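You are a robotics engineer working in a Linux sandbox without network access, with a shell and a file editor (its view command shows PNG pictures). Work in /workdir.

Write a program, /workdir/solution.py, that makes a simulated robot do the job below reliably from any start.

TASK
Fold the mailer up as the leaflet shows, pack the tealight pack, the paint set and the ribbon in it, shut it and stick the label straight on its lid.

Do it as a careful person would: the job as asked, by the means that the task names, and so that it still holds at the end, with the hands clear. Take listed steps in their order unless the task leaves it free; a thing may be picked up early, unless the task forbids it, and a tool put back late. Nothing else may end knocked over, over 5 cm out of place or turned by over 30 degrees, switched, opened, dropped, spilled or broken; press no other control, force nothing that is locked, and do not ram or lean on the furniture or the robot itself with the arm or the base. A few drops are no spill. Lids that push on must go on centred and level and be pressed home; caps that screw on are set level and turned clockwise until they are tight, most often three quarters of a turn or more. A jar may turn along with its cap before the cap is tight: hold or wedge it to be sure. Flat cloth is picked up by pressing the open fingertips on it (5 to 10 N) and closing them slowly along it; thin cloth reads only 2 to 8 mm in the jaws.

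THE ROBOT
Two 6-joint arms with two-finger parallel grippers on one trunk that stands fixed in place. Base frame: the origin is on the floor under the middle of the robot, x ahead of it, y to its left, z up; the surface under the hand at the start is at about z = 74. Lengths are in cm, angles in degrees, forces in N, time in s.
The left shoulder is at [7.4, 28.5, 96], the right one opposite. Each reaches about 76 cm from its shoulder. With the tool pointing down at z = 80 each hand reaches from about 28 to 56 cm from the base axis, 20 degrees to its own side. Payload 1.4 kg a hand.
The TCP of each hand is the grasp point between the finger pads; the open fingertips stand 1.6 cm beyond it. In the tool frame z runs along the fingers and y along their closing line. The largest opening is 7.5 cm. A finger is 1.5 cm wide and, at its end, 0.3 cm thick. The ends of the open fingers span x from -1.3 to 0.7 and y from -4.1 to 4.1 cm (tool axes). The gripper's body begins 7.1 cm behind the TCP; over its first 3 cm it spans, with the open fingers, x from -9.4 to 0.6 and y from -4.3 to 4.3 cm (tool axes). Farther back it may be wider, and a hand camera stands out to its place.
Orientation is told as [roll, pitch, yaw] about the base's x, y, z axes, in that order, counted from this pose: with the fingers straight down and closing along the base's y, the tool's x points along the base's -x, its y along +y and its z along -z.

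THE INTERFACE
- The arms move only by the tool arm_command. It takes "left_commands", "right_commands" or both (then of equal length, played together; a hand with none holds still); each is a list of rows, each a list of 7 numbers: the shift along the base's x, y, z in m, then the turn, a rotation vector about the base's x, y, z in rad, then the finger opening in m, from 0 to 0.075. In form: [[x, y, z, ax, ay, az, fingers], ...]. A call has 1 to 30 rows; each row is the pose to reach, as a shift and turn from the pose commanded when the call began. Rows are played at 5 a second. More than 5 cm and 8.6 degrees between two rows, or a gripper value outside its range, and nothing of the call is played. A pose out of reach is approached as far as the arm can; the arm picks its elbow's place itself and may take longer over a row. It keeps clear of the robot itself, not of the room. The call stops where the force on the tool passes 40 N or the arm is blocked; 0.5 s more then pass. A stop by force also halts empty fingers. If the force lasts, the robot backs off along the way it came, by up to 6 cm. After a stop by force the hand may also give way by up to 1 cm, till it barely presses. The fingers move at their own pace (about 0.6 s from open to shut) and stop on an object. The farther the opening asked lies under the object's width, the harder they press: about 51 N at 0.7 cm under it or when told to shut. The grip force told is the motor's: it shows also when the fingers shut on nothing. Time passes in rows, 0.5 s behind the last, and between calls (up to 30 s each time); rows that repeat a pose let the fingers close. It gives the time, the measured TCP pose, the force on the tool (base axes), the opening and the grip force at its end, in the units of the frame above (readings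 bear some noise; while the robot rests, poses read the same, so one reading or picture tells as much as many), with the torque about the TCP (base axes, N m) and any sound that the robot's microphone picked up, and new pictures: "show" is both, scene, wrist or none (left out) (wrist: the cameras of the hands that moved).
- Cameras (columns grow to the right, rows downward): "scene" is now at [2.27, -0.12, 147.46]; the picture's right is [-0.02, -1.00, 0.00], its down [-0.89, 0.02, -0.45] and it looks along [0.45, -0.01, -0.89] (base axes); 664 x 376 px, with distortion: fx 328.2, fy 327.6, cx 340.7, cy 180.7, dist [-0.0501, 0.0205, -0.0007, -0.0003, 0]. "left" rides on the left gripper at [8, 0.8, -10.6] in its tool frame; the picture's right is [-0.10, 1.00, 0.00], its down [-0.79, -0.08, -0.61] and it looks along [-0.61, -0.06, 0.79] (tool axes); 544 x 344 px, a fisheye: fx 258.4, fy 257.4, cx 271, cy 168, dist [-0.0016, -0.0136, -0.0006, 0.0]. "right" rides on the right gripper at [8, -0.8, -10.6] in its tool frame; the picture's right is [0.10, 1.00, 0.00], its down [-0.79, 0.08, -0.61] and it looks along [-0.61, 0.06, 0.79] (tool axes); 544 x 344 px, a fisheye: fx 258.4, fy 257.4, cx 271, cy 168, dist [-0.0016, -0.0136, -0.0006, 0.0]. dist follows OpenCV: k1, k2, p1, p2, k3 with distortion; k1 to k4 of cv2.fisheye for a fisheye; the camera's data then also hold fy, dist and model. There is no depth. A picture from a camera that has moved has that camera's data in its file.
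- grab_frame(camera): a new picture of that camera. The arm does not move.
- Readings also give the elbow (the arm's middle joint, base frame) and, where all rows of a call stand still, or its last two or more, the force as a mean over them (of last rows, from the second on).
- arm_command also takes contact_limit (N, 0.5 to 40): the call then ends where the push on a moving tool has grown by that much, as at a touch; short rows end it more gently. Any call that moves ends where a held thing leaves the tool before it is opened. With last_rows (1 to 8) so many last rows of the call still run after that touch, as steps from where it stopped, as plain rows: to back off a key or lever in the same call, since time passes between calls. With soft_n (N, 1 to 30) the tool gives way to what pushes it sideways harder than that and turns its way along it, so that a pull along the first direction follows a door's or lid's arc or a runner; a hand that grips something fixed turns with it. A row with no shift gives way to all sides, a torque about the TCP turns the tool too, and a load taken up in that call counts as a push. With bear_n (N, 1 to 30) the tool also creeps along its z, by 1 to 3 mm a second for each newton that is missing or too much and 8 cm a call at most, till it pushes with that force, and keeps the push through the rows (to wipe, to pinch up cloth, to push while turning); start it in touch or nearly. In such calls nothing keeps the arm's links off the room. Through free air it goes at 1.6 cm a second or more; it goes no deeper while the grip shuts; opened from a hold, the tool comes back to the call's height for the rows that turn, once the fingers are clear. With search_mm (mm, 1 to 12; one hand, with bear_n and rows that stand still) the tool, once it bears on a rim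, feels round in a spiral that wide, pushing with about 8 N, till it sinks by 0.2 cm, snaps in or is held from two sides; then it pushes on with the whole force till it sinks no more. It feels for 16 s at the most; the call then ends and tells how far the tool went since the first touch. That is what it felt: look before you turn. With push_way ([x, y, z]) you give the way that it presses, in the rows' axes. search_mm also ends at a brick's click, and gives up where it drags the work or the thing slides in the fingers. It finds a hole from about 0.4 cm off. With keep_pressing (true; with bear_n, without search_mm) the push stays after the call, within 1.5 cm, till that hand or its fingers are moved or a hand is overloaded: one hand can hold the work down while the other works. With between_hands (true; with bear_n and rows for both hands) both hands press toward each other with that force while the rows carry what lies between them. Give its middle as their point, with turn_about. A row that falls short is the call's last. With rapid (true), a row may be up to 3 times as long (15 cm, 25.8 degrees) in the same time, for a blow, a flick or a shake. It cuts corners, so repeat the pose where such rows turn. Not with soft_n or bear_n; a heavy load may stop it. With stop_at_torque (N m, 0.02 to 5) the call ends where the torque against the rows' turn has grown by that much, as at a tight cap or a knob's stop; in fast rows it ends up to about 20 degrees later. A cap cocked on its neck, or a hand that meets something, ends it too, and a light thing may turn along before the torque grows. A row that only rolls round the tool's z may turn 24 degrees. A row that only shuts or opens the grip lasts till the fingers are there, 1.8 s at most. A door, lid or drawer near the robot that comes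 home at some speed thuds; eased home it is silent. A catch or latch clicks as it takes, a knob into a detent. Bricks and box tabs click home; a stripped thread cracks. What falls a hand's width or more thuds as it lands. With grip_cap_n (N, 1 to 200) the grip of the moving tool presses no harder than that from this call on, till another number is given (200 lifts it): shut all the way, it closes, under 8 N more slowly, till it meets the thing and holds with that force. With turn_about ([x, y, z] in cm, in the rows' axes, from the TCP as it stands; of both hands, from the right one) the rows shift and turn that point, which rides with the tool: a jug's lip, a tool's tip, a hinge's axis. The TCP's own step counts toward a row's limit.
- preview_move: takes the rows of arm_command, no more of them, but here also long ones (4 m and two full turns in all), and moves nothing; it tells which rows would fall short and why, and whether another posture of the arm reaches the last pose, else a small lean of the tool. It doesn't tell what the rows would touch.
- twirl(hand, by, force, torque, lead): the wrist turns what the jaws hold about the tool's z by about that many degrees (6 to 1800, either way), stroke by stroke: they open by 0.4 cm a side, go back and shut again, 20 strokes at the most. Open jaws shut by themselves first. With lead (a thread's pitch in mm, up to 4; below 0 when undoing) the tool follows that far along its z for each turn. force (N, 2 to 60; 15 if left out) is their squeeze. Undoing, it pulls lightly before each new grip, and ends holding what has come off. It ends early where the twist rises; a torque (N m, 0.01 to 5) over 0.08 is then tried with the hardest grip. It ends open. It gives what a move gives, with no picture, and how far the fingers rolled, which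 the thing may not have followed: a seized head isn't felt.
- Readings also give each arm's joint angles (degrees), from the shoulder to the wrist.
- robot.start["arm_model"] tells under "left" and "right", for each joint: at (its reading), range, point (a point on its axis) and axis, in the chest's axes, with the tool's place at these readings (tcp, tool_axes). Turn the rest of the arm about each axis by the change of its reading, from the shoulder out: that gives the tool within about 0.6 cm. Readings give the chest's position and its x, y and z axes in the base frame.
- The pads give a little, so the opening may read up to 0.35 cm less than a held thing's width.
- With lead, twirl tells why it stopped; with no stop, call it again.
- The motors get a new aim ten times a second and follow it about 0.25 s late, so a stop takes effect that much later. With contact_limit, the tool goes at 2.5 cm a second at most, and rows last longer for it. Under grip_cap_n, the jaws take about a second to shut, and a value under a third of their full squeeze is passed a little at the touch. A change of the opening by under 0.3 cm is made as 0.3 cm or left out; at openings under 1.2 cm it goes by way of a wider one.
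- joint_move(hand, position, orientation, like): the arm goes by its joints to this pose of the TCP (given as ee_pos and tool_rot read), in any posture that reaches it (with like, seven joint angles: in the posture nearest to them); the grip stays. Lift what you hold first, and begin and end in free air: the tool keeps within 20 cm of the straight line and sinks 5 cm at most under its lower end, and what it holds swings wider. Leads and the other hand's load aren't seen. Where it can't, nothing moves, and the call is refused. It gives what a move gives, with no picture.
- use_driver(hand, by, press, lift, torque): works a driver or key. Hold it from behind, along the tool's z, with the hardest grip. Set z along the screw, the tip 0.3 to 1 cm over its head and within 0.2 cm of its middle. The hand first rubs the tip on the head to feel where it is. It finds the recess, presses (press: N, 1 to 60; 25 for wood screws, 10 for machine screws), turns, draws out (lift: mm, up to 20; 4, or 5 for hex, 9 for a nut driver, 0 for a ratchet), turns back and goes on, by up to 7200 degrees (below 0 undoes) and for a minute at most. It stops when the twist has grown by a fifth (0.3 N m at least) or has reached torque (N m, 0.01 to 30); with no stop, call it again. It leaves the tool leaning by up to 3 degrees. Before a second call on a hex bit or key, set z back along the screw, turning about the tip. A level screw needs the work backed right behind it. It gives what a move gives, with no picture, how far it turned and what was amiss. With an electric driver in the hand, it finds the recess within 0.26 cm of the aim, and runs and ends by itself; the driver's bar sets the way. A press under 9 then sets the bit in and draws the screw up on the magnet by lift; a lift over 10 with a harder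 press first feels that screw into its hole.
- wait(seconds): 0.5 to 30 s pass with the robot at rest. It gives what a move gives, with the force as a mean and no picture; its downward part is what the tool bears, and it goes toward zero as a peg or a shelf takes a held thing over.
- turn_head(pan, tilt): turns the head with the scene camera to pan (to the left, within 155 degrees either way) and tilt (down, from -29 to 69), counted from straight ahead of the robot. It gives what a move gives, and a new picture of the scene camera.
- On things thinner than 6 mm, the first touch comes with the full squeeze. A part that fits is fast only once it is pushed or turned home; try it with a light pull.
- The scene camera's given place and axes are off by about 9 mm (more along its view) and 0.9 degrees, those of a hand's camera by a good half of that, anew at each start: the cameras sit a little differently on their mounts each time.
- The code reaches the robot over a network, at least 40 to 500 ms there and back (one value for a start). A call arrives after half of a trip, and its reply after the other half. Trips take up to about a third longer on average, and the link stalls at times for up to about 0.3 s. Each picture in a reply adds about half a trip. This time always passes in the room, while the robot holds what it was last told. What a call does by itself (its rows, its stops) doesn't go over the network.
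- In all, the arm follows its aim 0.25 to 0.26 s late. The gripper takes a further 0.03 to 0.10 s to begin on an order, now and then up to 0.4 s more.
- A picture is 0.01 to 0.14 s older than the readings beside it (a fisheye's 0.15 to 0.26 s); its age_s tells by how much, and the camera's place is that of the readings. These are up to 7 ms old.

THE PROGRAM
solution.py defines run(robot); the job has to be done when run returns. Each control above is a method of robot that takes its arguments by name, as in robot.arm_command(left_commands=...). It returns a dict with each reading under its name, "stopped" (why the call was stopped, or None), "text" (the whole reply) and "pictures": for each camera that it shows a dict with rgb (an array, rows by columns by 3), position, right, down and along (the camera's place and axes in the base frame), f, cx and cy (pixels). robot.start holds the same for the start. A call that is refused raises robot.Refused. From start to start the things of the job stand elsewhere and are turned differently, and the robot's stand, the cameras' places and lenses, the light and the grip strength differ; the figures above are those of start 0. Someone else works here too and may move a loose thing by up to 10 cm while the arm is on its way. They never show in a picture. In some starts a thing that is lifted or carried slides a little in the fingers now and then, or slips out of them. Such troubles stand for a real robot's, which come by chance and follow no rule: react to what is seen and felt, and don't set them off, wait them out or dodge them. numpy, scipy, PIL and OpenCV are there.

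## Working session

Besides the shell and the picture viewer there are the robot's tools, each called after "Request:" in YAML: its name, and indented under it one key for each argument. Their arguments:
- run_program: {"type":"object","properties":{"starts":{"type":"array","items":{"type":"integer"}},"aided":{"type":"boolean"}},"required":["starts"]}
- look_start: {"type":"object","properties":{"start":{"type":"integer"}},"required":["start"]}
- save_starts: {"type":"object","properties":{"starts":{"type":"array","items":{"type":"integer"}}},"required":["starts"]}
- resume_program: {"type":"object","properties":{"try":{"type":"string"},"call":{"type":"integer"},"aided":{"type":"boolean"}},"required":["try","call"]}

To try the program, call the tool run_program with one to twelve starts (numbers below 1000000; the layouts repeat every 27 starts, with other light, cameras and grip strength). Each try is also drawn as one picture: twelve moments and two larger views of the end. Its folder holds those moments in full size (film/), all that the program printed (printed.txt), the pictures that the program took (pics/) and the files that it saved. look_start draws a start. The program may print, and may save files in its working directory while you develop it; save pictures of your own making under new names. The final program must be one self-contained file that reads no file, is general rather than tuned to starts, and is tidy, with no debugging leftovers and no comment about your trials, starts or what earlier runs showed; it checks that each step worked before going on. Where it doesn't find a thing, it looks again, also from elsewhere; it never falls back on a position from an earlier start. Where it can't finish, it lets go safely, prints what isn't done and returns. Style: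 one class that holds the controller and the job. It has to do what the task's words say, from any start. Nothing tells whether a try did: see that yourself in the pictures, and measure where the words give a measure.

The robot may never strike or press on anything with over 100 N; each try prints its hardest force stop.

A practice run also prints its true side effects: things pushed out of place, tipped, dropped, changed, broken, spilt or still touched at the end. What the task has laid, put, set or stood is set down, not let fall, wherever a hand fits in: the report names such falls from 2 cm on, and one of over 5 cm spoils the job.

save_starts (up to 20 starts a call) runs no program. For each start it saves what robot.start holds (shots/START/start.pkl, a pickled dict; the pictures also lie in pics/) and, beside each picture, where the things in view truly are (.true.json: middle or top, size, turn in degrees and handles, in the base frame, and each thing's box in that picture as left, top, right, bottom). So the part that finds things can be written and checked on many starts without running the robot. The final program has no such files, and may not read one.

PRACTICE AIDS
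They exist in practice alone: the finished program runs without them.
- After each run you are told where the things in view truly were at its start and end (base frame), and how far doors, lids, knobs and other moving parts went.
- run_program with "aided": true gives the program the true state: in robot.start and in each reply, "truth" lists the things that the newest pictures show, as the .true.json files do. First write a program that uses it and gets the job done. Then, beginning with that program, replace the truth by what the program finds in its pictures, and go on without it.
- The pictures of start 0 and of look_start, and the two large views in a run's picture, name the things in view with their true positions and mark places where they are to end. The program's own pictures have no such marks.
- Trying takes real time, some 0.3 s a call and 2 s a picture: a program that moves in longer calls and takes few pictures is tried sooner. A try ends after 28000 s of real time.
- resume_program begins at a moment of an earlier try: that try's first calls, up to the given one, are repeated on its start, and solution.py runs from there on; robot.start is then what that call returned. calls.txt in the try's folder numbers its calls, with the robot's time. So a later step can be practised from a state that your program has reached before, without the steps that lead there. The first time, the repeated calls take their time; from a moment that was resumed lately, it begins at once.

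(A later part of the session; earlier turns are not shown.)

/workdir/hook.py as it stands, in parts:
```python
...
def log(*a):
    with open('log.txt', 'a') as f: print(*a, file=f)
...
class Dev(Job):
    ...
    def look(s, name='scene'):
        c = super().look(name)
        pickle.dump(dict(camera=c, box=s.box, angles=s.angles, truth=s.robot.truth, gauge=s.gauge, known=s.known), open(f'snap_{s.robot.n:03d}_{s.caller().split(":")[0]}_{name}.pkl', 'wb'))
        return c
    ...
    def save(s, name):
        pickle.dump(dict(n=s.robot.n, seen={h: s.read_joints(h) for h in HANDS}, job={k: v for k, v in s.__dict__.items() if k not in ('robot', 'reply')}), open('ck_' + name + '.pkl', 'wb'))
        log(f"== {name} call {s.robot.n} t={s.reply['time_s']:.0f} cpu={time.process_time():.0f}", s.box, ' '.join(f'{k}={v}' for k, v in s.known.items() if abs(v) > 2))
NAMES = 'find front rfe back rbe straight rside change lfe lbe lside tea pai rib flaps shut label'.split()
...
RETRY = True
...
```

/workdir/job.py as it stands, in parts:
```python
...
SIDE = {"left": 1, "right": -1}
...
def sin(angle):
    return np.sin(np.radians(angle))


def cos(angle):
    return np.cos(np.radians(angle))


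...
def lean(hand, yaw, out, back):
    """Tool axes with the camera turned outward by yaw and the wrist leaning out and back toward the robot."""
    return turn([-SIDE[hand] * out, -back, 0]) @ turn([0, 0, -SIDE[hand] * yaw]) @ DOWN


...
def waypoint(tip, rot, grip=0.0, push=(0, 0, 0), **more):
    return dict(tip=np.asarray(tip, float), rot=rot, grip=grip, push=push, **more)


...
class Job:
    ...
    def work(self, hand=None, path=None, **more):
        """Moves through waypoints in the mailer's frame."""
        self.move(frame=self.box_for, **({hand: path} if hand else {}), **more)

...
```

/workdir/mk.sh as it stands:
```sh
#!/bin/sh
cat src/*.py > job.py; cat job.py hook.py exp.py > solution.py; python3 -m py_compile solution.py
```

View /workdir/view/a.png

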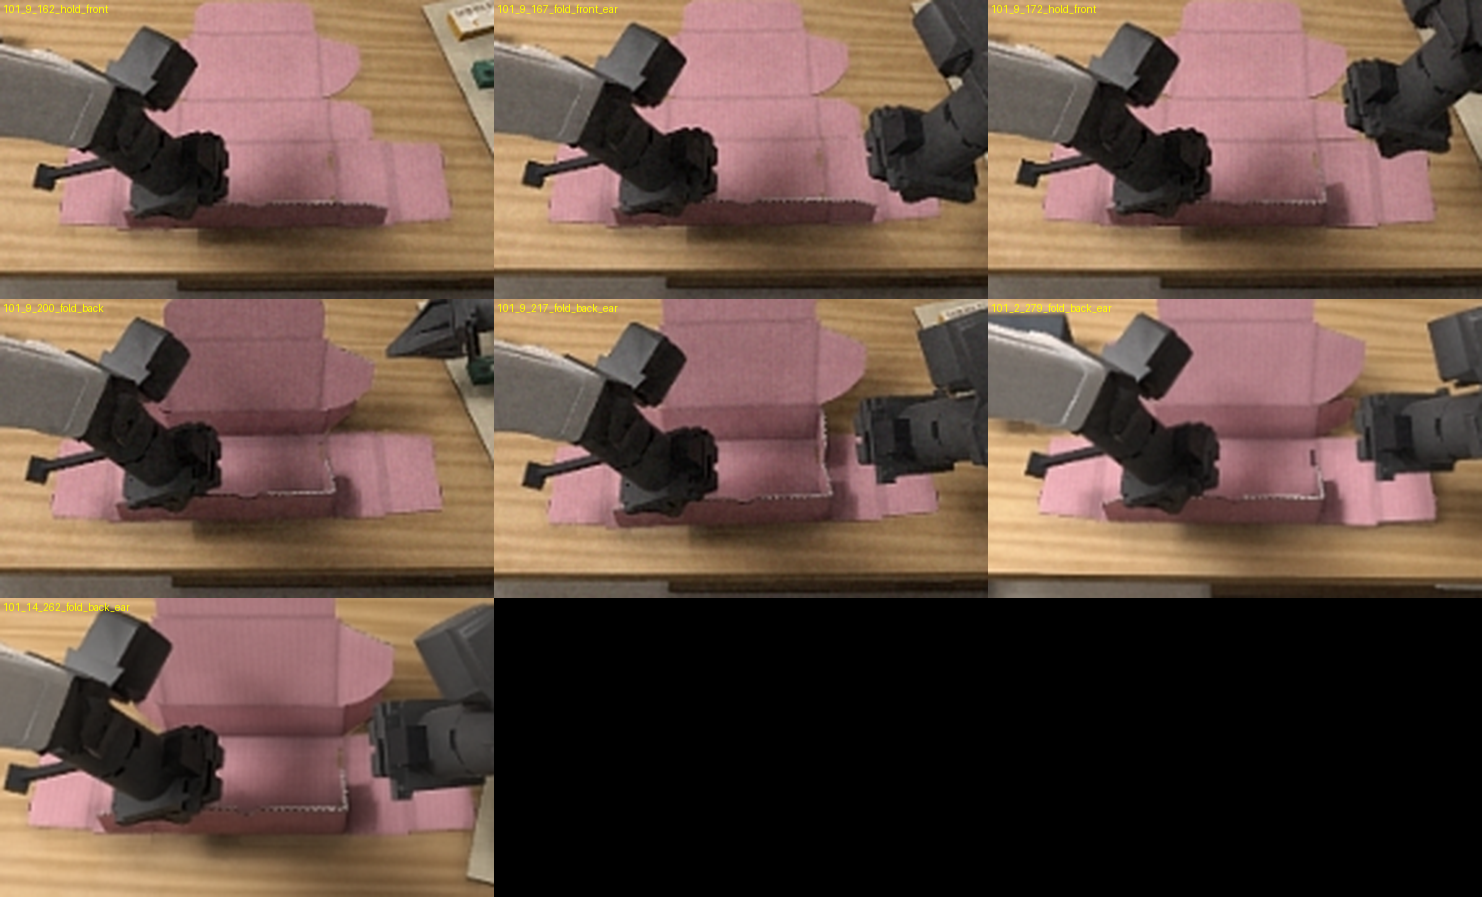

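```bash
cd /workdir; awk '/^== tea /,/^== pai/' runs/101_start14/log.txt | cut -c1-200 | head -52; echo ...;  awk '/^== flaps /,/^== label/' runs/101_start14/log.txt | cut -c1-150 | grep -v fold_tuck
```

```text
== tea call 386 t=431 cpu=17 [39.02  1.53 -1.68] li=89 lt=91 lfe=90 lo=90 lbe=90 F=90 B=87 L=-16 rfe=90 ro=90 rbe=-70 rt=92 rw=-3 ri=89
[388] place_tray:1213  F=88 | d[0.1,-0.2,1] L[-4.0,27.7,17.1]F[0,-1,-1]g0.0/45
[390] let_go_of_tray:1199  rbe=-65 | d[0.1,-0.0,1] R[-0.1,-9.3,1.9]F[0,0,0]g3.1/0
[392] let_go_of_tray:1200   | d[0.1,-0.0,1] R[0.3,-9.0,10.2]F[1,0,0]g3.1/0
[394] choose_place:727   | d[0.1,-0.0,1] L[-10.4,39.9,21.9]F[-1,0,-1]g7.5/0 R[-7.8,-43.7,22.3]F[1,-1,-1]g7.5/0
    place [40. -1.  0.]
[398] hold_tray:1181   | d[0.1,-0.2,-0] R[0.1,-8.9,8.9]F[1,0,0]g3.0/0
    fit 2 moved [ 0.03  0.07 -0.34] err [-0.07  0.28 -0.12] {'lid': -24} 163 3
[401] hold_tray:1182   | d[0.1,-0.3,0] R[0.0,-9.1,2.2]F[-1,0,0]g3.0/0
[403] hold_tray:1183  rbe=-67 | d[0.2,0.4,-0] R[-0.0,-9.2,2.1]F[-1,1,1]g0.9/58
    fit 2 moved [ 0.12  0.57 -0.79] err [-0.05  0.15 -0.33] {} 194 1
[406] hold_tray:1191   | d[-0.3,-0.6,0] R[-0.3,-10.1,2.5]F[0,0,-1]g0.9/58
[408] hold_tray:1191   | d[-0.3,0.3,0] R[-0.2,-9.4,2.7]F[1,1,-1]g0.9/58
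[412] hold_tray:1191   | d[-0.8,0.0,1] R[-0.9,-9.7,2.0]F[-3,-1,10]g0.9/58
    fit 2 moved [-0.82  0.22  0.13] err [-0.04  0.21 -0.48] {} 189 1
[415] hold_tray:1191   | d[0.4,-0.0,0] R[0.5,-9.7,2.9]F[0,-1,-1]g0.9/58
[417] hold_tray:1191   | d[0.1,-0.3,1] R[0.1,-10.0,2.4]F[-1,0,0]g0.9/58
[423] hold_tray:1191  rbe=-69 | d[0.4,-0.3,0] R[0.2,-9.8,2.0]F[-2,-1,9]g0.9/58
    fit 2 moved [ 0.4  -0.03 -0.43] err [-0.02  0.26 -0.47] {} 195 0
[426] hold_tray:1192   | d[0.0,-0.3,0] R[-0.3,-9.8,1.8]F[0,0,11]g0.9/58
[428] let_go_of_tray:1199  rbe=-65 | d[0.0,-0.3,0] R[0.2,-9.7,2.2]F[0,0,1]g3.0/0
[430] let_go_of_tray:1200   | d[0.0,-0.3,0] R[0.6,-9.4,10.4]F[-1,0,-2]g3.0/0
[432] place_tray:1219   | d[0.0,-0.3,0] R[-9.8,-41.2,22.1]F[0,1,0]g7.5/0
    fit 2 moved [-0.04 -0.06  0.41] err [-0.06  0.2  -0.06] {'lid': -25} 228 2
    filling 0.0 [('tealight pack', [-10.4, -22.0, 1.9], -103.0, 0), ('paint set', [-1.8, -24.5, 1.9], -110.0, 0), ('ribbon', [6.9, -26.9, 1.8], -106.0, 0)]
[436] seek:706   | d[0.1,-0.2,0] R[-10.1,-41.0,22.1]F[0,-1,-1]g7.5/0
[439] seek:716   | d[0.1,-0.2,0] R[-7.8,-25.3,10.7]F[0,0,1]g7.5/0
[442] seek:716   | d[0.1,-0.2,0] R[1.0,-27.1,10.9]F[-1,0,0]g7.5/0
[445] seek:716   | d[0.1,-0.2,0] R[-1.2,-25.4,10.8]F[0,-1,-1]g7.5/0
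[448] seek:716   | d[0.1,-0.2,0] R[15.8,-26.8,10.5]F[-3,-1,-1]g7.5/0
[451] seek:716   | d[0.1,-0.2,0] R[14.3,-45.0,11.0]F[-2,2,0]g7.5/0
[454] seek:716   | d[0.1,-0.2,0] R[-3.2,-46.0,10.6]F[1,0,0]g7.5/0
[457] seek:716   | d[0.1,-0.2,0] R[-11.9,-33.8,10.8]F[2,-1,-1]g7.5/0
[460] pick:1254   | d[0.1,-0.2,0] R[-10.3,-22.2,6.7]F[0,-1,1]g6.6/0
[469] pick:1262   | d[0.1,-0.2,0] R[-10.9,-21.6,1.4]F[-2,-5,20]g6.6/0
[471] pick:1263   | d[0.1,-0.2,0] R[-10.9,-21.6,1.3]F[-4,-4,20]g6.0/8
[473] pick:1265   | d[0.1,-0.2,0] R[-10.7,-21.5,5.7]F[1,-1,1]g3.2/0
[477] put_back:1311   | d[0.1,-0.2,0] R[-11.4,-21.0,3.6]F[-1,0,3]g3.3/0 stopped in row 10 (right hand): the force on the tool passed its limit at 74 N (the readin stopped in row 2 (right hand): the fo
TROUBLE ['pack:1323', 'put_back:1311', 'move:1651', 'move:267', 'play:1645', 'play:336'] RuntimeError('a move was cut short: stopped in row 2 (right hand): the force on the tool passed its limit at 62
[480] let_go:1567   | d[0.1,-0.2,0] L[-10.6,42.9,22.0]F[-1,0,0]g7.5/0
[482] let_go:1567   | d[0.1,-0.2,0] R[-10.9,-21.0,3.6]F[-1,0,0]g3.8/0
[484] let_go:1571   | d[0.1,-0.2,0] R[-12.1,-25.2,10.9]F[0,1,0]g3.8/0
[486] let_go:1574   | d[0.1,-0.2,0] L[-10.4,43.0,22.0]F[0,0,0]g7.5/0
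[489] let_go:1574   | d[0.1,-0.2,0] R[-10.0,-40.8,21.5]F[0,0,0]g7.3/0
    relocated [40.36 -1.07 -0.03] {'lid': -25}
[493] choose_place:727   | d[0.1,-0.2,0] L[-10.6,42.9,21.9]F[-1,0,0]g7.5/0 R[-10.4,-40.8,21.9]F[1,-1,1]g7.3/0
    place [40. -1.  0.]
    fit 2 moved [-0.01  0.01 -0.13] err [-0.07  0.21 -0.11] {'lid': -25} 219 5
    filling 0.0 [('tealight pack', [-9.6, -21.8, 1.9], -103.0, 0), ('paint set', [-1.7, -24.4, 1.9], -110.0, 0), ('ribbon', [6.9, -26.9, 1.8], -106.0, 0)]
[499] seek:706   | d[0.1,-0.2,0] R[-10.4,-40.8,21.9]F[1,0,0]g7.3/0
[502] seek:716   | d[0.1,-0.2,0] R[-8.1,-25.1,10.8]F[0,-1,1]g7.3/0
[505] seek:716   | d[0.1,-0.2,0] R[0.5,-27.1,11.0]F[-2,0,0]g7.3/0
...
== flaps call 665 t=670 cpu=31 [40.56 -0.95 -0.28] li=89 lt=91 lfe=90 lo=90 lbe=90 F=89 B=86 L=-16 rfe=90 ro=90 rbe=-65 rt=91 rw=-3 ri=88
[667] choose_place:727   | d[0.2,-0.1,0] L[-10.9,42.8,21.9]F[0,0,0]g7.5/0 R[-10.3,-41.3,21.9]F[0,1,0]g7.5/0
    place [40. -1.  0.]
[671] fold_lid_flaps:1391   | d[0.1,-0.2,0] L[-3.2,27.8,17.1]F[1,0,0]g0.0/44 R[-3.2,-28.2,17.1]F[0,0,0]g0.0/41
[673] fold_lid_flaps:1392   | d[0.1,-0.2,0] R[5.8,-18.2,11.0]F[-2,0,0]g7.0/0
    fit 2 moved [-0.01  0.    0.04] err [-0.16  0.16 -0.28] {'lid': -25} 213 5
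[676] fold_lid_flaps:1393  rw=1 rbe=-67 L=5 | d[-0.5,1.0,0] R[5.0,-7.3,11.2]F[1,0,0]g0.2/58
[678] fold_lid_flaps:1394   | d[-0.5,1.0,0] R[4.9,-7.3,11.0]F[2,-2,7]g0.2/58
[680] fold_wing:1342   | d[-0.5,1.0,0] L[9.0,11.0,12.4]F[0,0,0]g2.0/0
[682] fold_wing:1344  rw=6 lw=21 | d[-1.3,0.6,5] L[4.6,12.1,11.6]F[4,0,-1]g3.0/0
[684] fold_wing:1344  rw=8 lw=24 | d[-1.6,0.5,7] L[4.5,12.0,11.7]F[4,3,0]g5.0/0
[686] fold_wing:1344  rw=10 lw=31 | d[-1.8,0.3,8] L[5.0,11.2,12.0]F[1,6,1]g6.4/0
[688] fold_wing:1344  rw=13 lw=16 | d[-2.2,-0.1,11] L[5.7,9.1,12.6]F[2,4,1]g6.4/0
[690] fold_wing:1344  lw=13 | d[-1.9,-0.1,10] L[6.3,7.5,12.9]F[0,6,1]g4.8/0
[692] fold_wing:1345  rw=4 | d[-0.9,0.6,3] L[5.7,7.3,12.3]F[-2,5,2]g0.0/42
[694] fold_wing:1346  rw=6 rbe=-69 | d[-1.6,0.7,5] L[5.5,14.9,11.8]F[0,0,0]g6.5/0
[724] fold_lid_flaps:1401  F=91 | d[-0.7,1.3,1] L[-6.3,2.2,3.3]F[-3,2,2]g0.2/58
[726] fold_lid_flaps:1402   | d[-0.7,1.3,0] L[-6.2,2.5,3.2]F[-4,2,12]g0.2/58
[728] fold_lid_flaps:1403   | d[-0.7,1.3,0] R[4.7,-7.3,10.8]F[-1,0,0]g5.0/0
[730] fold_lid_flaps:1404   | d[-0.7,1.3,0] R[5.3,-16.3,11.0]F[-2,1,0]g5.0/0
[732] fold_wing:1342   | d[-0.7,1.3,0] R[9.1,-11.3,12.1]F[1,0,0]g2.0/0
[734] fold_wing:1344  rw=23 | d[-0.7,1.3,0] R[4.4,-12.2,11.6]F[3,0,0]g3.0/0
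[736] fold_wing:1344  rw=33 | d[-0.7,1.3,0] R[4.3,-12.0,11.7]F[2,-2,-1]g5.0/0
[738] fold_wing:1344  rw=60 | d[-0.7,1.3,0] R[4.5,-10.4,12.0]F[-1,-2,0]g6.5/0
[740] fold_wing:1344  rw=81 | d[-0.7,1.3,0] R[5.0,-8.6,12.5]F[0,-3,1]g6.2/0
[742] fold_wing:1344  rw=111 L=-6 | d[-0.7,1.3,0] R[5.1,-6.9,12.3]F[-2,-3,0]g4.8/1
[744] fold_wing:1345  rw=172 L=4 | d[-0.5,1.4,1] R[5.0,-6.7,12.3]F[-2,-4,4]g0.3/58
[746] fold_wing:1346  rw=93 | d[-0.5,1.4,1] R[5.7,-14.9,11.8]F[0,1,1]g6.5/0
[748] fold_lid_flaps:1406   | d[-0.5,1.4,1] L[-7.6,2.2,9.4]F[0,-1,-2]g5.0/0
[750] fold_lid_flaps:1407   | d[-0.5,1.4,1] L[-3.2,28.1,17.1]F[0,0,0]g0.0/44 R[-2.7,-28.0,17.5]F[1,-1,0]g0.0/44
== shut call 750 t=747 cpu=32 [40.56 -0.93 -0.24] li=89 lt=91 lfe=90 lo=90 lbe=90 F=91 lw=13 B=89 L=4 rfe=90 T=81 ro=90 rbe=-68 rt=91 rw=93 ri=88
[752] shut_lid:1420  L=-1 | d[-0.5,1.4,1] L[4.4,13.1,19.6]F[-4,0,-1]g6.5/0
    fit 2 moved [-0.67  1.57  1.19] err [-0.13  0.13  0.34] {'lid': -6} 249 37
[755] shut_lid:1420   | d[0.1,-0.1,-0] L[4.8,13.0,19.7]F[2,0,1]g6.5/0
    fit 2 moved [-0.01 -0.01 -0.16] err [-0.14  0.13  0.18] {'lid': -6} 254 39
[758] shut_lid:1421  T=122 L=7 | d[0.2,-0.2,-0] L[3.7,-0.5,15.6]F[0,-1,3]g3.4/0
[760] shut_lid:1424  T=126 L=21 | d[0.2,-0.2,-0] L[1.1,-0.5,14.0]F[1,0,3]g3.4/1
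[762] shut_lid:1424   | d[0.2,-0.2,-0] L[1.1,-0.4,13.9]F[1,0,3]g3.4/2
[764] shut_lid:1424  L=23 | d[0.2,-0.2,-0] L[1.0,-0.4,13.8]F[2,-1,3]g3.4/2
[766] shut_lid:1424   | d[0.2,-0.2,-0] L[0.9,-0.4,13.7]F[0,-2,4]g3.4/3
[768] shut_lid:1424  T=130 L=38 lw=11 | d[0.1,-0.2,-0] L[-0.6,-0.5,12.0]F[0,0,5]g3.4/2
[770] shut_lid:1424   | d[0.1,-0.2,-0] L[-0.6,-0.5,11.9]F[1,0,5]g3.4/3
[772] shut_lid:1424   | d[0.1,-0.2,-0] L[-0.7,-0.4,11.8]F[0,-1,4]g3.5/3
[774] shut_lid:1424  L=40 lw=9 | d[0.1,-0.2,-0] L[-0.7,-0.4,11.7]F[0,-1,5]g3.5/3
[776] shut_lid:1424   | d[0.1,-0.2,-0] L[-0.7,-0.3,11.6]F[1,0,5]g3.5/3
[778] shut_lid:1424  L=49 lt=92 lw=2 li=87 | d[0.1,-0.2,-0] L[-1.5,-0.5,10.7]F[0,0,4]g3.4/2
[780] shut_lid:1424   | d[0.1,-0.2,-0] L[-1.5,-0.5,10.5]F[0,0,3]g3.4/2
[782] shut_lid:1424   | d[0.1,-0.2,-0] L[-1.6,-0.4,10.5]F[0,-1,4]g3.5/3
[784] shut_lid:1424   | d[0.1,-0.2,-0] L[-1.6,-0.4,10.5]F[1,-2,4]g3.5/3
[786] shut_lid:1424   | d[0.1,-0.2,-0] L[-1.6,-0.4,10.4]F[1,-2,4]g3.5/4
[788] shut_lid:1424  L=61 lt=95 lw=-5 | d[0.4,-0.3,0] L[-1.9,-0.4,9.1]F[-2,0,6]g3.4/2
[790] shut_lid:1424   | d[0.4,-0.3,0] L[-1.9,-0.5,9.0]F[-1,0,6]g3.5/3
[792] shut_lid:1424  T=128 L=63 lw=-7 | d[0.4,-0.3,0] L[-2.1,-0.4,8.9]F[-1,0,5]g3.5/4
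[794] shut_lid:1424  T=126 L=73 li=85 lw=-14 | d[0.4,-0.2,0] L[-2.5,-0.4,7.5]F[0,0,3]g3.6/4
[796] shut_lid:1425  T=91 F=89 L=89 lw=-25 | d[-0.8,0.1,1] L[-5.4,-0.0,6.3]F[-2,2,10]g7.5/0
[798] shut_lid:1427  lw=-10 T=104 L=66 | d[-1.0,0.4,2] L[-7.2,6.9,16.1]F[-1,0,0]g7.5/0
[800] shut_lid:1428   | d[-1.0,0.4,2] L[-2.9,28.1,16.9]F[-1,0,0]g0.0/43
    fit 2 moved [-1.07  0.48  1.34] err [-0.11  0.11 -0.2 ] {'lid': 84} 199 25
== label call 801 t=787 cpu=33 [38.82  1.12  2.13] li=85 lt=95 lfe=90 lo=90 lbe=90 F=89 lw=-10 B=91 L=66 rfe=90 T=104 ro=90 rbe=-68 rt=91 rw=93 ri=88
```

```bash
cd /workdir; cat > exp.py <<'E'
RESUME=('101_*','rside'); UNTIL='change'; RETRY=False
def _tabs(s, hand):
    def palm(height, press=0, **more):
        return waypoint([2.8, 9.47 * SIDE[hand], height], lean(hand, 0, 0, 45), **more, push=[0, 0, -press, 0, -6.5 * press, 0])
    s.look(); s.save('tabs'); s.clicks = 0
    s.work(hand, palm(2.4, grip=3.4), rest=2, grip_cap_n=200)
    s.work(hand, palm(2.4, grip=1.7), rest=2)
    s.work(hand, palm(1.2, 14, grip=1.7), rest=3)
    for g in (1.35, 1.0):
        s.work(hand, palm(1.2, 14, grip=g), rest=3)
    s.work(hand, palm(1.2, 20, grip=1.0), rest=3)
    s.work(hand, palm(1.2, 26, grip=1.0), rest=3)
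    s.work(hand, palm(2, grip=1.0), rest=3)
    log('clicks', s.clicks)
Dev.press_tabs = _tabs
E
./mk.sh; awk '/^== rside /,/TROUBLE/' runs/101_start0/log.txt | cut -c1-150 | head -22
```

```text
== rside call 245 t=383 cpu=15 [40.05  4.59  1.21] lbe=-43 B=92 L=-8 F=90 rbe=93 rfe=95 rw=-5
[248] hold_front:996   | d[0.0,-0.1,0] L[-5.9,6.0,3.2]F[0,0,11]g0.2/51
[250] roll_side:1136  F=83 lo=3 lt=9 li=3 | d[0.2,0.4,1] tilt14 L[-5.8,7.0,5.6]F[0,0,5]g0.2/51 R[-5.0,-25.3,7.2]F[0,0,1]g0.0/35
[252] roll_side:1137   | d[0.2,0.4,1] tilt14 R[-1.3,-20.3,3.8]F[0,0,1]g0.0/34
[254] roll_side:1138  ri=7 rt=8 F=92 lo=1 ro=15 lt=1 | d[-1.0,0.6,0] L[-6.7,6.6,3.2]F[0,5,15]g0.2/51
    fit 2 moved [-0.93  0.75 -0.22] err [ 0.03  0.13 -0.27] {} 211 0
[257] roll_side:1141  ri=81 ro=90 rt=67 | d[-0.0,-0.1,0] R[-0.1,-8.5,3.0]F[-2,0,2]g3.8/0
[259] press_tabs:1153  ri=88 | d[-0.0,-0.1,0] R[2.4,-8.6,2.3]F[-1,0,1]g3.5/1
[261] press_tabs:1154  ri=112 rbe=90 rfe=90 | d[0.1,-0.1,0] R[2.5,-9.6,2.2]F[-1,1,4]g0.8/51
[263] press_tabs:1157   | d[0.1,-0.1,0] R[2.5,-9.6,2.0]F[-4,-2,7]g0.9/6
[265] press_tabs:1160   | d[0.1,-0.1,0] R[2.5,-9.6,1.6]F[-4,-4,21]g0.9/6
[267] press_tabs:1160  rt=69 | d[0.1,-0.1,0] R[2.4,-9.7,1.4]F[-5,-4,27]g0.9/6
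[269] press_tabs:1160   | d[0.1,-0.1,0] R[2.0,-10.1,0.9]F[-3,-3,31]g0.9/6
[271] press_tabs:1161   | d[0.1,-0.1,0] R[2.7,-9.6,1.8]F[0,0,-2]g0.9/6
[273] press_tabs:1153  ri=101 rt=62 | d[0.1,-0.1,0] R[2.8,-9.3,2.3]F[0,0,-1]g3.4/0
[275] press_tabs:1154  ri=116 | d[0.1,-0.1,0] R[2.7,-9.6,2.3]F[0,0,0]g0.8/52
[277] press_tabs:1157   | d[0.1,-0.1,0] R[2.7,-9.6,2.2]F[-3,-1,7]g0.9/6
[279] press_tabs:1160  ri=113 rt=66 | d[0.1,-0.1,0] R[2.7,-9.6,1.7]F[-2,0,18]g0.9/6
[281] press_tabs:1160  rt=68 | d[0.1,-0.1,0] R[2.7,-9.7,1.5]F[-4,-2,25]g0.9/6
[283] press_tabs:1160  ri=111 | d[0.1,-0.1,0] R[2.2,-10.1,0.9]F[-3,-2,29]g0.9/6
[285] press_tabs:1161   | d[0.1,-0.1,0] R[2.8,-9.5,1.9]F[1,1,0]g0.9/7
[287] press_tabs:1153  ri=99 rt=60 | d[0.1,-0.1,0] R[2.9,-9.1,2.7]F[0,1,-1]g3.4/0
```

Request:
resume_program:
  try: "101_start0"
  call: 245
  aided: true

```text
start 0: the program ran to its end; ended at 431 s after 32 calls; force stops 0; side effects: parcel front is still touched; parcel right side is still touched; parcel right inner is still touched; picture: runs/103_start0/film.png
truly, at the start (base frame, cm): mailer middle [35.5, 4.3, 74.1], turned -86.0 degrees; tealight pack middle [34.2, -44.4, 75.9], turned -28.0 degrees; mailer inside top [35.9, 4.3, 74.3], turned -86.0 degrees; paint set middle [38.8, -36.7, 75.9], turned -35.0 degrees; ribbon middle [43.3, -28.9, 75.8], turned -31.0 degrees; label middle [44.5, 41.0, 81.5], turned -90.0 degrees; mailer front wall middle [26.8, 3.7, 74.1], turned to 0.0 degrees (shut 90.0, open 0.0); mailer left front ear middle [26.1, 15.7, 74.1], turned to -0.0 degrees (shut 90.0, open 0.0); mailer right front ear middle [27.7, -8.3, 74.1], turned to -0.0 degrees (shut 90.0, open 0.0); mailer right inner wall middle [36.8, -15.6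, 74.1], turned to 0.0 degrees (shut 90.0, open 0.0); mailer right wall top middle [36.6, -12.2, 74.1], turned to 0.0 degrees (shut 90.0, open 0.0); mailer left outer wall middle [34.6, 17.2, 74.1], turned to -0.0 degrees (shut 90.0, open 0.0); mailer right outer wall middle [36.4, -8.7, 74.1], turned to -0.0 degrees (shut 90.0, open 0.0); mailer back wall middle [44.3, 4.9, 74.1], turned to -0.0 degrees (shut 90.0, open 0.0); mailer left wall top middle [34.4, 20.7, 74.1], turned to 0.0 degrees (shut 90.0, open 0.0); project board middle [38.8, -36.7, 74.4], turned -31.0 degrees
truly, at the end (base frame, cm): mailer middle [39.4, 4.9, 74.1], turned -89.0 degrees; tealight pack middle [34.2, -44.4, 75.9], turned -28.0 degrees; mailer inside top [39.8, 4.9, 74.3], turned -89.0 degrees; paint set middle [38.8, -36.7, 75.9], turned -35.0 degrees; ribbon middle [43.3, -28.9, 75.8], turned -31.0 degrees; label middle [44.5, 41.0, 81.5], turned -90.0 degrees; mailer right outer wall middle [39.5, -4.9, 77.3], turned to 90.0 degrees (shut 90.0, open 0.0); mailer right inner wall middle [39.5, -4.2, 77.6], turned to 111.4 degrees (shut 90.0, open 0.0); mailer right back ear middle [42.6, -4.6, 77.1], turned to 89.6 degrees (shut 90.0, open 0.0); mailer right wall top middle [39.5, -4.6, 80.6], turned to 68.0 degrees (shut 90.0, open 0.0); mailer right front ear middle [36.5, -4.6, 77.1], turned to 89.6 degrees (shut 90.0, open 0.0); mailer left front ear middle [33.7, 16.9, 77.2], turned to -0.5 degrees (shut 90.0, open 0.0); mailer front wall middle [33.9, 4.9, 77.3], turned to 91.4 degrees (shut 90.0, open 0.0); mailer left outer wall middle [39.3, 17.9, 74.2], turned to 0.8 degrees (shut 90.0, open 0.0); mailer back wall middle [45.0, 5.0, 77.3], turned to 91.3 degrees (shut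 90.0, open 0.0); mailer right lid wing middle [46.5, -6.0, 85.8], turned to -5.0 degrees (shut 90.0, open 0.0)
truly, parts that move: mailer front wall turns from 90 (shut) to 0 (open) degrees: 0 at the start, 0 to 117.1 on the way, 91.4 at the end; mailer left front ear turns from 90 (shut) to 0 (open) degrees: -0 at the start, -0.5 to -0 on the way, -0.5 at the end; mailer right front ear turns from 90 (shut) to 0 (open) degrees: -0 at the start, -0 to 169.9 on the way, 89.6 at the end; mailer right inner wall turns from 90 (shut) to 0 (open) degrees: 0 at the start, 0 to 111.4 on the way, 111.4 at the end; mailer right wall top turns from 90 (shut) to 0 (open) degrees: 0 at the start, 0 to 69.6 on the way, 68 at the end; mailer left outer wall turns from 90 (shut) to 0 (open) degrees: -0 at the start, -0 to 2.6 on the way, 0.8 at the end; mailer right outer wall turns from 90 (shut) to 0 (open) degrees: -0 at the start, -0 to 90.2 on the way, 90 at the end; mailer back wall turns from 90 (shut) to 0 (open) degrees: -0 at the start, -0.2 to 162.6 on the way, 91.3 at the end
```

```bash
cd /workdir; cut -c1-170 runs/103*/log.txt
```

```text
resumed /workdir/runs/101_start0/ck_rside.pkl
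== rside call 245 t=384 cpu=1 [40.05  4.59  1.21] lbe=-43 B=92 L=-8 F=90 rbe=93 rfe=95 rw=-5
[248] hold_front:996   | d[0.0,-0.1,0] L[-5.9,6.0,3.2]F[0,0,11]g0.2/51
[250] roll_side:1136  F=82 lo=3 lt=9 li=3 | d[0.3,0.4,1] tilt14 L[-5.8,7.0,5.6]F[-1,1,5]g0.2/51 R[-5.0,-25.3,7.2]F[0,-1,1]g0.0/35
[252] roll_side:1137   | d[0.3,0.4,1] tilt14 R[-1.4,-20.3,3.8]F[0,-1,0]g0.0/36
[254] roll_side:1138  ri=7 rt=8 F=92 lo=1 ro=15 lt=1 | d[-1.1,0.7,0] L[-6.8,6.7,3.2]F[0,5,15]g0.2/51
    fit 2 moved [-1.07  0.77  0.03] err [-0.01  0.06  0.  ] {} 208 0
[257] roll_side:1141  ri=80 ro=90 rt=66 | d[0.0,-0.1,-0] R[-0.0,-8.3,3.0]F[-1,0,1]g3.8/0
== tabs call 258 t=406 cpu=1 [38.98  5.36  1.26] li=3 ri=80 lbe=-43 rt=66 B=91 L=-8 F=91 rbe=93 ro=90 rfe=95 rw=-5
[260] _tabs:1716  ri=88 | d[0.0,-0.1,-0] R[2.4,-8.5,2.3]F[-1,1,2]g3.5/0
[262] _tabs:1717  ri=105 rfe=92 | d[0.0,-0.1,-0] R[2.5,-9.2,2.3]F[-1,1,2]g1.7/1
[264] _tabs:1718  rt=68 | d[0.0,-0.1,-0] R[2.3,-9.4,1.5]F[-2,-2,20]g1.7/1
[266] _tabs:1720  ri=108 rbe=90 rfe=90 | d[0.0,-0.1,-0] R[2.3,-9.6,1.5]F[-4,-4,21]g1.4/2
[268] _tabs:1720  rt=70 | d[0.0,-0.1,-0] R[2.3,-9.5,1.5]F[-4,-4,22]g1.1/8
[270] _tabs:1721   | d[0.0,-0.1,-0] R[2.2,-9.6,1.3]F[-4,-5,27]g1.1/7
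[272] _tabs:1722   | d[0.1,-0.1,-0] R[1.8,-9.9,0.8]F[-4,-5,31]g1.1/7
[276] _tabs:1723  ri=111 rt=68 | d[0.1,-0.2,-0] R[2.5,-9.6,1.8]F[0,0,-3]g1.0/2 stopped in row 14 (right hand): the held thing left the tool; the commanded pose is now th
clicks 0
    fit 2 moved [ 0.15 -0.02 -0.12] err [ 0.04  0.14 -0.12] {'lid': -15} 147 7
== change call 277 t=430 cpu=2 [39.12  5.34  1.14] li=3 ri=111 lbe=-43 rt=68 B=91 L=-8 F=91 rbe=90 ro=90 rfe=90 rw=-5
```

```bash
cd /workdir; cat > exp.py <<'E'
RESUME=('103_*','tabs'); NAMES[6]='tabs'; UNTIL='change'; RETRY=False
def tabv(s, hand='right'):
    T = {t['name']: t for t in s.robot.truth}; o, t, i = (T[f'mailer {hand} {n}']['now'] for n in ('outer wall', 'wall top', 'inner wall'))
    log('      o %.1f t %.1f i %.1f  v %.3f z %.3f' % (o, t, i, 9.82 + 6.32 * cos(o) + .69 * cos(o + t) + 6.4 * cos(o + t + i), .145 + 6.32 * sin(o) + .69 * sin(o + t) + 6.4 * sin(o + t + i)))
def _tabs(s, hand):
    def palm(height, press=0, **more):
        return waypoint([2.8, 9.47 * SIDE[hand], height], lean(hand, 0, 0, 45), **more, push=[0, 0, -press, 0, -6.5 * press, 0])
    def w(*a, **k): s.work(hand, *a, **k); tabv(s)
    s.clicks = 0
    w(palm(2.4, grip=3.4), rest=2, grip_cap_n=200)
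    w(palm(2.4, grip=1.7), rest=2)
    w(palm(1.2, 14, grip=1.7), rest=3)
    for cap in (5, 8, 12, 16, 24, 40):
        w(palm(1.2, 14), rest=3, grip_cap_n=cap)
    w(palm(1.2, 20), rest=3)
    w(palm(2), rest=3)
    for g in (1.3, 1.0, 0.7):
        w(palm(2, grip=g), rest=3, grip_cap_n=200)
        w(palm(1.2, 14, grip=g), rest=3)
    log('clicks', s.clicks)
Dev.fold_side = _tabs
E
./mk.sh
```

```text
(no output)
```

Request:
resume_program:
  try: "103_start0"
  call: 258
  aided: true

```text
start 0: the program ran to its end; ended at 461 s after 36 calls; force stops 0; side effects: parcel front is still touched; parcel right side is still touched; parcel right inner is still touched; parcel right roll is still touched; picture: runs/104_start0/film.png
truly, at the start (base frame, cm): mailer middle [35.5, 4.3, 74.1], turned -86.0 degrees; tealight pack middle [34.2, -44.4, 75.9], turned -28.0 degrees; mailer inside top [35.9, 4.3, 74.3], turned -86.0 degrees; paint set middle [38.8, -36.7, 75.9], turned -35.0 degrees; ribbon middle [43.3, -28.9, 75.8], turned -31.0 degrees; label middle [44.5, 41.0, 81.5], turned -90.0 degrees; mailer front wall middle [26.8, 3.7, 74.1], turned to 0.0 degrees (shut 90.0, open 0.0); mailer left front ear middle [26.1, 15.7, 74.1], turned to -0.0 degrees (shut 90.0, open 0.0); mailer right front ear middle [27.7, -8.3, 74.1], turned to -0.0 degrees (shut 90.0, open 0.0); mailer right inner wall middle [36.8, -15.6, 74.1], turned to 0.0 degrees (shut 90.0, open 0.0); mailer right wall top middle [36.6, -12.2, 74.1], turned to 0.0 degrees (shut 90.0, open 0.0); mailer left outer wall middle [34.6, 17.2, 74.1], turned to -0.0 degrees (shut 90.0, open 0.0); mailer right outer wall middle [36.4, -8.7, 74.1], turned to -0.0 degrees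 (shut 90.0, open 0.0); mailer back wall middle [44.3, 4.9, 74.1], turned to -0.0 degrees (shut 90.0, open 0.0); mailer left wall top middle [34.4, 20.7, 74.1], turned to 0.0 degrees (shut 90.0, open 0.0); project board middle [38.8, -36.7, 74.4], turned -31.0 degrees
truly, at the end (base frame, cm): mailer middle [39.5, 4.9, 74.1], turned -90.0 degrees; tealight pack middle [34.2, -44.4, 75.9], turned -28.0 degrees; mailer inside top [39.9, 4.9, 74.3], turned -90.0 degrees; ribbon middle [43.3, -28.9, 75.8], turned -31.0 degrees; label middle [44.5, 41.0, 81.5], turned -90.0 degrees; mailer right outer wall middle [39.6, -4.9, 77.3], turned to 90.0 degrees (shut 90.0, open 0.0); mailer right inner wall middle [39.6, -4.3, 77.6], turned to 111.6 degrees (shut 90.0, open 0.0); mailer right back ear middle [42.6, -4.6, 77.1], turned to 89.6 degrees (shut 90.0, open 0.0); mailer right wall top middle [39.6, -4.6, 80.6], turned to 68.4 degrees (shut 90.0, open 0.0); mailer right front ear middle [36.5, -4.6, 77.1], turned to 89.6 degrees (shut 90.0, open 0.0); mailer left front ear middle [33.8, 16.8, 77.2], turned to -0.5 degrees (shut 90.0, open 0.0); mailer front wall middle [33.9, 4.8, 77.3], turned to 91.4 degrees (shut 90.0, open 0.0); mailer left outer wall middle [39.4, 17.9, 74.2], turned to 0.7 degrees (shut 90.0, open 0.0); mailer back wall middle [45.1, 4.9, 77.3], turned to 91.3 degrees (shut 90.0, open 0.0); mailer right lid wing middle [46.6, -6.1, 85.8], turned to -5.0 degrees (shut 90.0, open 0.0); mailer left wall top middle [39.4, 21.4, 74.2], turned to 1.3 degrees (shut 90.0, open 0.0)
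truly, parts that move: mailer front wall turns from 90 (shut) to 0 (open) degrees: 0 at the start, 0 to 92.5 on the way, 91.4 at the end; mailer left front ear turns from 90 (shut) to 0 (open) degrees: -0 at the start, -0.5 to -0 on the way, -0.5 at the end; mailer right front ear turns from 90 (shut) to 0 (open) degrees: -0 at the start, -0 to 94.6 on the way, 89.6 at the end; mailer right inner wall turns from 90 (shut) to 0 (open) degrees: 0 at the start, 0 to 111.6 on the way, 111.6 at the end; mailer right wall top turns from 90 (shut) to 0 (open) degrees: 0 at the start, 0 to 70 on the way, 68.4 at the end; mailer left outer wall turns from 90 (shut) to 0 (open) degrees: -0 at the start, -0 to 2.6 on the way, 0.7 at the end; mailer right outer wall turns from 90 (shut) to 0 (open) degrees: -0 at the start, -0 to 90.2 on the way, 90 at the end; mailer back wall turns from 90 (shut) to 0 (open) degrees: -0 at the start, -0 to 92.3 on the way, 91.3 at the end
```

```bash
cd /workdir; cut -c1-170 runs/104*/log.txt | awk '/^\[/{printf "%s", $0; next} {print}'
```

```text
resumed /workdir/runs/103_start0/ck_tabs.pkl
== tabs call 258 t=406 cpu=1 [38.98  5.36  1.26] li=3 ri=80 lbe=-43 rt=66 B=91 L=-8 F=91 rbe=93 ro=90 rfe=95 rw=-5
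[260] w:1718  ri=88 | d[0.0,-0.1,-0] R[2.4,-8.5,2.3]F[-1,1,1]g3.5/1      o 90.1 t 65.7 i 88.3  v 6.384 z 0.991
[262] w:1718  ri=105 rfe=92 | d[0.0,-0.1,-0] R[2.5,-9.2,2.3]F[-1,0,2]g1.7/1      o 90.2 t 65.9 i 104.9  v 8.166 z 0.423
[264] w:1718  rt=68 | d[0.0,-0.1,-0] R[2.3,-9.3,1.5]F[-3,-1,20]g1.7/2      o 90.1 t 67.5 i 104.9  v 8.336 z 0.383
[266] w:1718  ri=111 rbe=90 rfe=90 | d[0.0,-0.1,-0] R[2.3,-9.6,1.5]F[-4,-3,21]g1.1/6      o 90.0 t 69.2 i 110.8  v 9.175 z 0.310
[268] w:1718   | d[0.1,-0.1,-0] R[2.3,-9.6,1.5]F[-4,-2,22]g1.1/5      o 90.0 t 69.2 i 110.8  v 9.175 z 0.310
[270] w:1718   | d[0.1,-0.1,-0] R[2.3,-9.6,1.5]F[-5,-3,20]g0.9/18      o 90.0 t 69.1 i 110.9  v 9.175 z 0.311
[272] w:1718   | d[0.1,-0.1,-0] R[2.3,-9.6,1.5]F[-5,-3,20]g0.9/19      o 90.0 t 69.1 i 110.9  v 9.175 z 0.311
[274] w:1718   | d[0.1,-0.1,-0] R[2.3,-9.6,1.5]F[-5,-3,21]g0.9/25      o 90.0 t 69.1 i 110.9  v 9.175 z 0.311
[276] w:1718   | d[0.1,-0.1,-0] R[2.3,-9.6,1.5]F[-5,-5,22]g0.9/51      o 90.0 t 69.0 i 111.0  v 9.176 z 0.312
[278] w:1718   | d[0.1,-0.1,-0] R[2.2,-9.7,1.3]F[-6,-5,26]g0.9/51      o 90.0 t 69.0 i 111.0  v 9.176 z 0.312
[280] w:1718   | d[0.1,-0.2,-0] R[2.5,-9.5,1.8]F[0,0,-2]g0.8/51      o 90.0 t 68.5 i 111.5  v 9.178 z 0.318
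[282] w:1718   | d[0.1,-0.2,-0] R[2.5,-9.5,1.8]F[0,2,0]g1.3/0      o 89.9 t 66.8 i 109.9  v 8.818 z 0.349
[284] w:1718  ri=106 rt=70 | d[0.1,-0.2,-0] R[2.4,-9.5,1.5]F[-5,-3,20]g1.4/1      o 89.7 t 70.0 i 106.1  v 8.737 z 0.321
[288] w:1718  ri=111 rt=68 | d[0.2,-0.2,-0] R[2.6,-9.5,1.8]F[1,1,-1]g1.0/1 stopped in row 7 (right hand): the held thing left the tool; the commanded pose is now the      o 90.0 t 68.0 i 110.9  v 9.057 z 0.325
[290] w:1718  ri=108 | d[0.2,-0.2,-0] R[2.5,-9.6,1.5]F[-6,-6,23]g1.1/11      o 89.9 t 69.4 i 108.5  v 8.940 z 0.314
[292] w:1718  ri=111 | d[0.2,-0.2,-0] R[2.6,-9.5,1.8]F[1,1,-2]g0.9/14      o 90.0 t 68.8 i 111.2  v 9.177 z 0.315
[294] w:1718   | d[0.2,-0.2,-0] R[2.5,-9.7,1.6]F[-4,-3,20]g0.9/15      o 90.0 t 68.4 i 111.6  v 9.178 z 0.319
clicks 0
== change call 294 t=460 cpu=1 [38.98  5.36  1.26] li=3 ri=112 lbe=-43 rt=68 B=91 L=-8 F=91 rbe=90 ro=90 rfe=90 rw=-5
```

```bash
cd /workdir; grep -h "roll_side:114\|press_tabs" runs/101_start14/log.txt | cut -c1-150; for r in 095 096 097; do for d in runs/$r*; do echo $d; grep -h "roll_side:114\|press_tabs\|tabs" $d/log.txt | cut -c1-150 | head -14; done; done; cat runs/104*/pics/*scene.json 2>/dev/null | head -c 300; ls runs/104*/ runs/104*/pics | head -30
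```

```text
[284] roll_side:1141  rfe=90 ro=89 ri=57 rt=98 rbe=-63 B=86 | d[0.0,-0.0,0] R[-0.7,-9.2,2.5]F[-1,-1,2]g3.8/1
[286] press_tabs:1153  rbe=-59 B=83 | d[0.0,-0.0,0] R[2.4,-8.9,2.2]F[0,0,1]g3.5/1
[288] press_tabs:1154  ri=104 rt=76 rbe=-64 | d[0.3,-0.0,1] R[2.7,-9.6,2.3]F[1,0,2]g0.9/58
[290] press_tabs:1157  ri=100 rt=80 | d[0.3,-0.0,1] R[2.7,-9.7,2.1]F[-5,-2,9]g0.9/8 heard: click, click
[292] press_tabs:1161   | d[0.3,-0.0,1] R[2.7,-9.7,2.2]F[-2,-1,4]g0.9/8
[294] press_tabs:1163  rbe=-61 | d[0.3,-0.0,1] R[2.4,-10.1,2.0]F[-1,0,-1]g2.0/0
[296] press_tabs:1164  ri=88 rt=92 | d[0.3,-0.0,1] R[1.5,-10.3,0.5]F[-3,1,26]g2.0/0
[298] press_tabs:1165   | d[0.3,-0.0,1] R[-0.8,-10.3,8.4]F[0,0,0]g3.0/0
[371] roll_side:1141  lfe=90 li=52 lo=89 lt=98 lbe=90 | d[0.2,-0.1,-0] L[-0.5,8.6,2.7]F[0,-1,1]g3.9/1
[373] press_tabs:1153  li=55 | d[0.3,0.0,-1] L[2.3,8.4,2.3]F[0,-2,2]g3.6/1
[375] press_tabs:1154  li=108 lt=72 | d[0.5,-0.2,-1] L[2.5,9.3,2.4]F[-1,-2,3]g0.9/58
[377] press_tabs:1157  li=100 lt=80 | d[0.5,-0.2,-1] L[2.6,9.3,2.2]F[-4,1,9]g0.9/7 heard: click, click
[379] press_tabs:1161   | d[0.5,-0.2,-1] L[2.6,9.3,2.2]F[-2,0,3]g0.9/7
[381] press_tabs:1163   | d[0.5,-0.2,-1] L[2.3,9.5,2.1]F[0,0,0]g2.0/0
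[383] press_tabs:1164  li=90 lt=90 | d[0.5,-0.2,-1] L[2.0,10.0,1.0]F[-6,2,28]g2.0/2
[385] press_tabs:1165   | d[0.5,-0.2,-1] L[-0.4,9.5,9.1]F[0,0,-1]g3.0/0
runs/095_start9
runs/096_start9
[206] press_tabs:1109  ri=56 | d[-0.1,0.2,1] R[2.3,-8.4,2.4]F[0,1,0]g3.6/0
[208] press_tabs:1110  ri=103 rt=77 | d[0.1,0.3,2] R[2.5,-9.2,2.4]F[-1,0,3]g0.9/54
[210] press_tabs:1113  ri=100 rt=80 | d[0.1,0.3,2] R[2.5,-9.3,2.2]F[-4,-2,9]g0.9/6 heard: click, click
[212] press_tabs:1117   | d[0.1,0.3,2] R[2.6,-9.3,2.0]F[-3,-1,8]g0.9/6
[214] press_tabs:1119   | d[0.1,0.3,2] R[2.6,-9.1,2.2]F[0,-1,-1]g2.0/0 right hand out of reach, approached as far as the arm can: row 1 (row 1: the ar
FAILED ['run:1553', '<lambda>:1469', 'fold_side:1128', 'press_tabs:1119', 'work:385', 'move:1521', 'move:265', 'play:1515', 'play:328'] RuntimeError('
runs/097_start9
{"position": [2.67, 0.02, 147.85], "right": [0.001, -1.0, 0.0001], "down": [-0.8659, -0.0009, -0.5002], "along": [0.5002, 0.0005, -0.8659], "f": 328.2, "cx": 340.7, "cy": 180.7, "fy": 327.6, "dist": [-0.0501, 0.0205, -0.0007, -0.0003, 0], "model": "radial", "age_s": 0.038}runs/104_start0/:
calls.txt
ck_change.pkl
ck_tabs.pkl
film
film.png
log.txt
pics
printed.txt
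solution.py

runs/104_start0/pics:
300_scene.json
300_scene.pnggrep: runs/097_start9/log.txt: No such file or directory
```

```bash
cd /workdir; cat > t11.py <<'E'
import glob,re
for f in sorted(glob.glob('runs/*/log.txt')):
    st={}
    for l in open(f):
        if l.startswith('=='): st.update({k:int(v) for k,v in re.findall(r' (\w+)=(-?\d+)',l.split(']')[-1])})
        if not l.startswith('['): continue
        ch={k:int(v) for k,v in re.findall(r' (\w+)=(-?\d+)',l.split('|')[0])}
        was=dict(st); st.update(ch)
        for h in 'rl':
            if was.get(h+'t',0)<40 and st.get(h+'t',0)>=40 and st.get(h+'i',0)+st.get(h+'t',0)>110:
                print(f[5:-8],l.split()[1],h,'t',st[h+'t'],'i',st.get(h+'i'),'F',st.get('F'),'B',was.get('B'),st.get('B'),'L',st.get('L'),'ears',st.get(h+'fe'),st.get(h+'be'))
E
python3 t11.py
```

```text
075_start5 roll_side:1009 r t 83 i 41 F 91 B 92 92 L -3 ears 93 91
076_start5 roll_side:1011 r t 83 i 39 F 91 B 92 82 L -3 ears 93 91
077_start5 roll_side:1011 r t 81 i 42 F 91 B 92 82 L -3 ears 93 91
077_start5 roll_side:1011 l t 82 i 38 F 82 B 83 83 L -16 ears 96 96
078_start5 roll_side:1019 r t 87 i 38 F 91 B 92 92 L -8 ears 93 91
079_start5 roll_side:1020 l t 98 i 25 F 88 B 90 90 L -14 ears 94 94
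092_start0 roll_side:1098 r t 66 i 55 F 92 B 92 92 L -10 ears 95 93
092_start14 roll_side:1098 r t 80 i 52 F 90 B 92 92 L -8 ears 93 90
092_start9 roll_side:1098 r t 78 i 46 F 91 B 87 87 L -4 ears 93 88
094_start9 roll_side:1579 r t 91 i 32 F 91 B 87 87 L -4 ears 93 88
095_start9 roll_side:1579 r t 77 i 48 F 91 B 87 87 L -4 ears 93 88
096_start9 roll_side:1097 r t 98 i 50 F 91 B 87 87 L -4 ears 91 90
101_start0 roll_side:1141 r t 67 i 81 F 92 B 92 92 L -8 ears 95 93
101_start14 roll_side:1141 r t 98 i 57 F 90 B 93 86 L -16 ears 90 -63
101_start14 roll_side:1141 l t 98 i 52 F 90 B 87 87 L -16 ears 90 90
101_start9 roll_side:1141 r t 69 i 81 F 92 B 92 92 L -7 ears 93 90
103_start0 roll_side:1141 r t 66 i 80 F 92 B 92 92 L -8 ears 95 93
```

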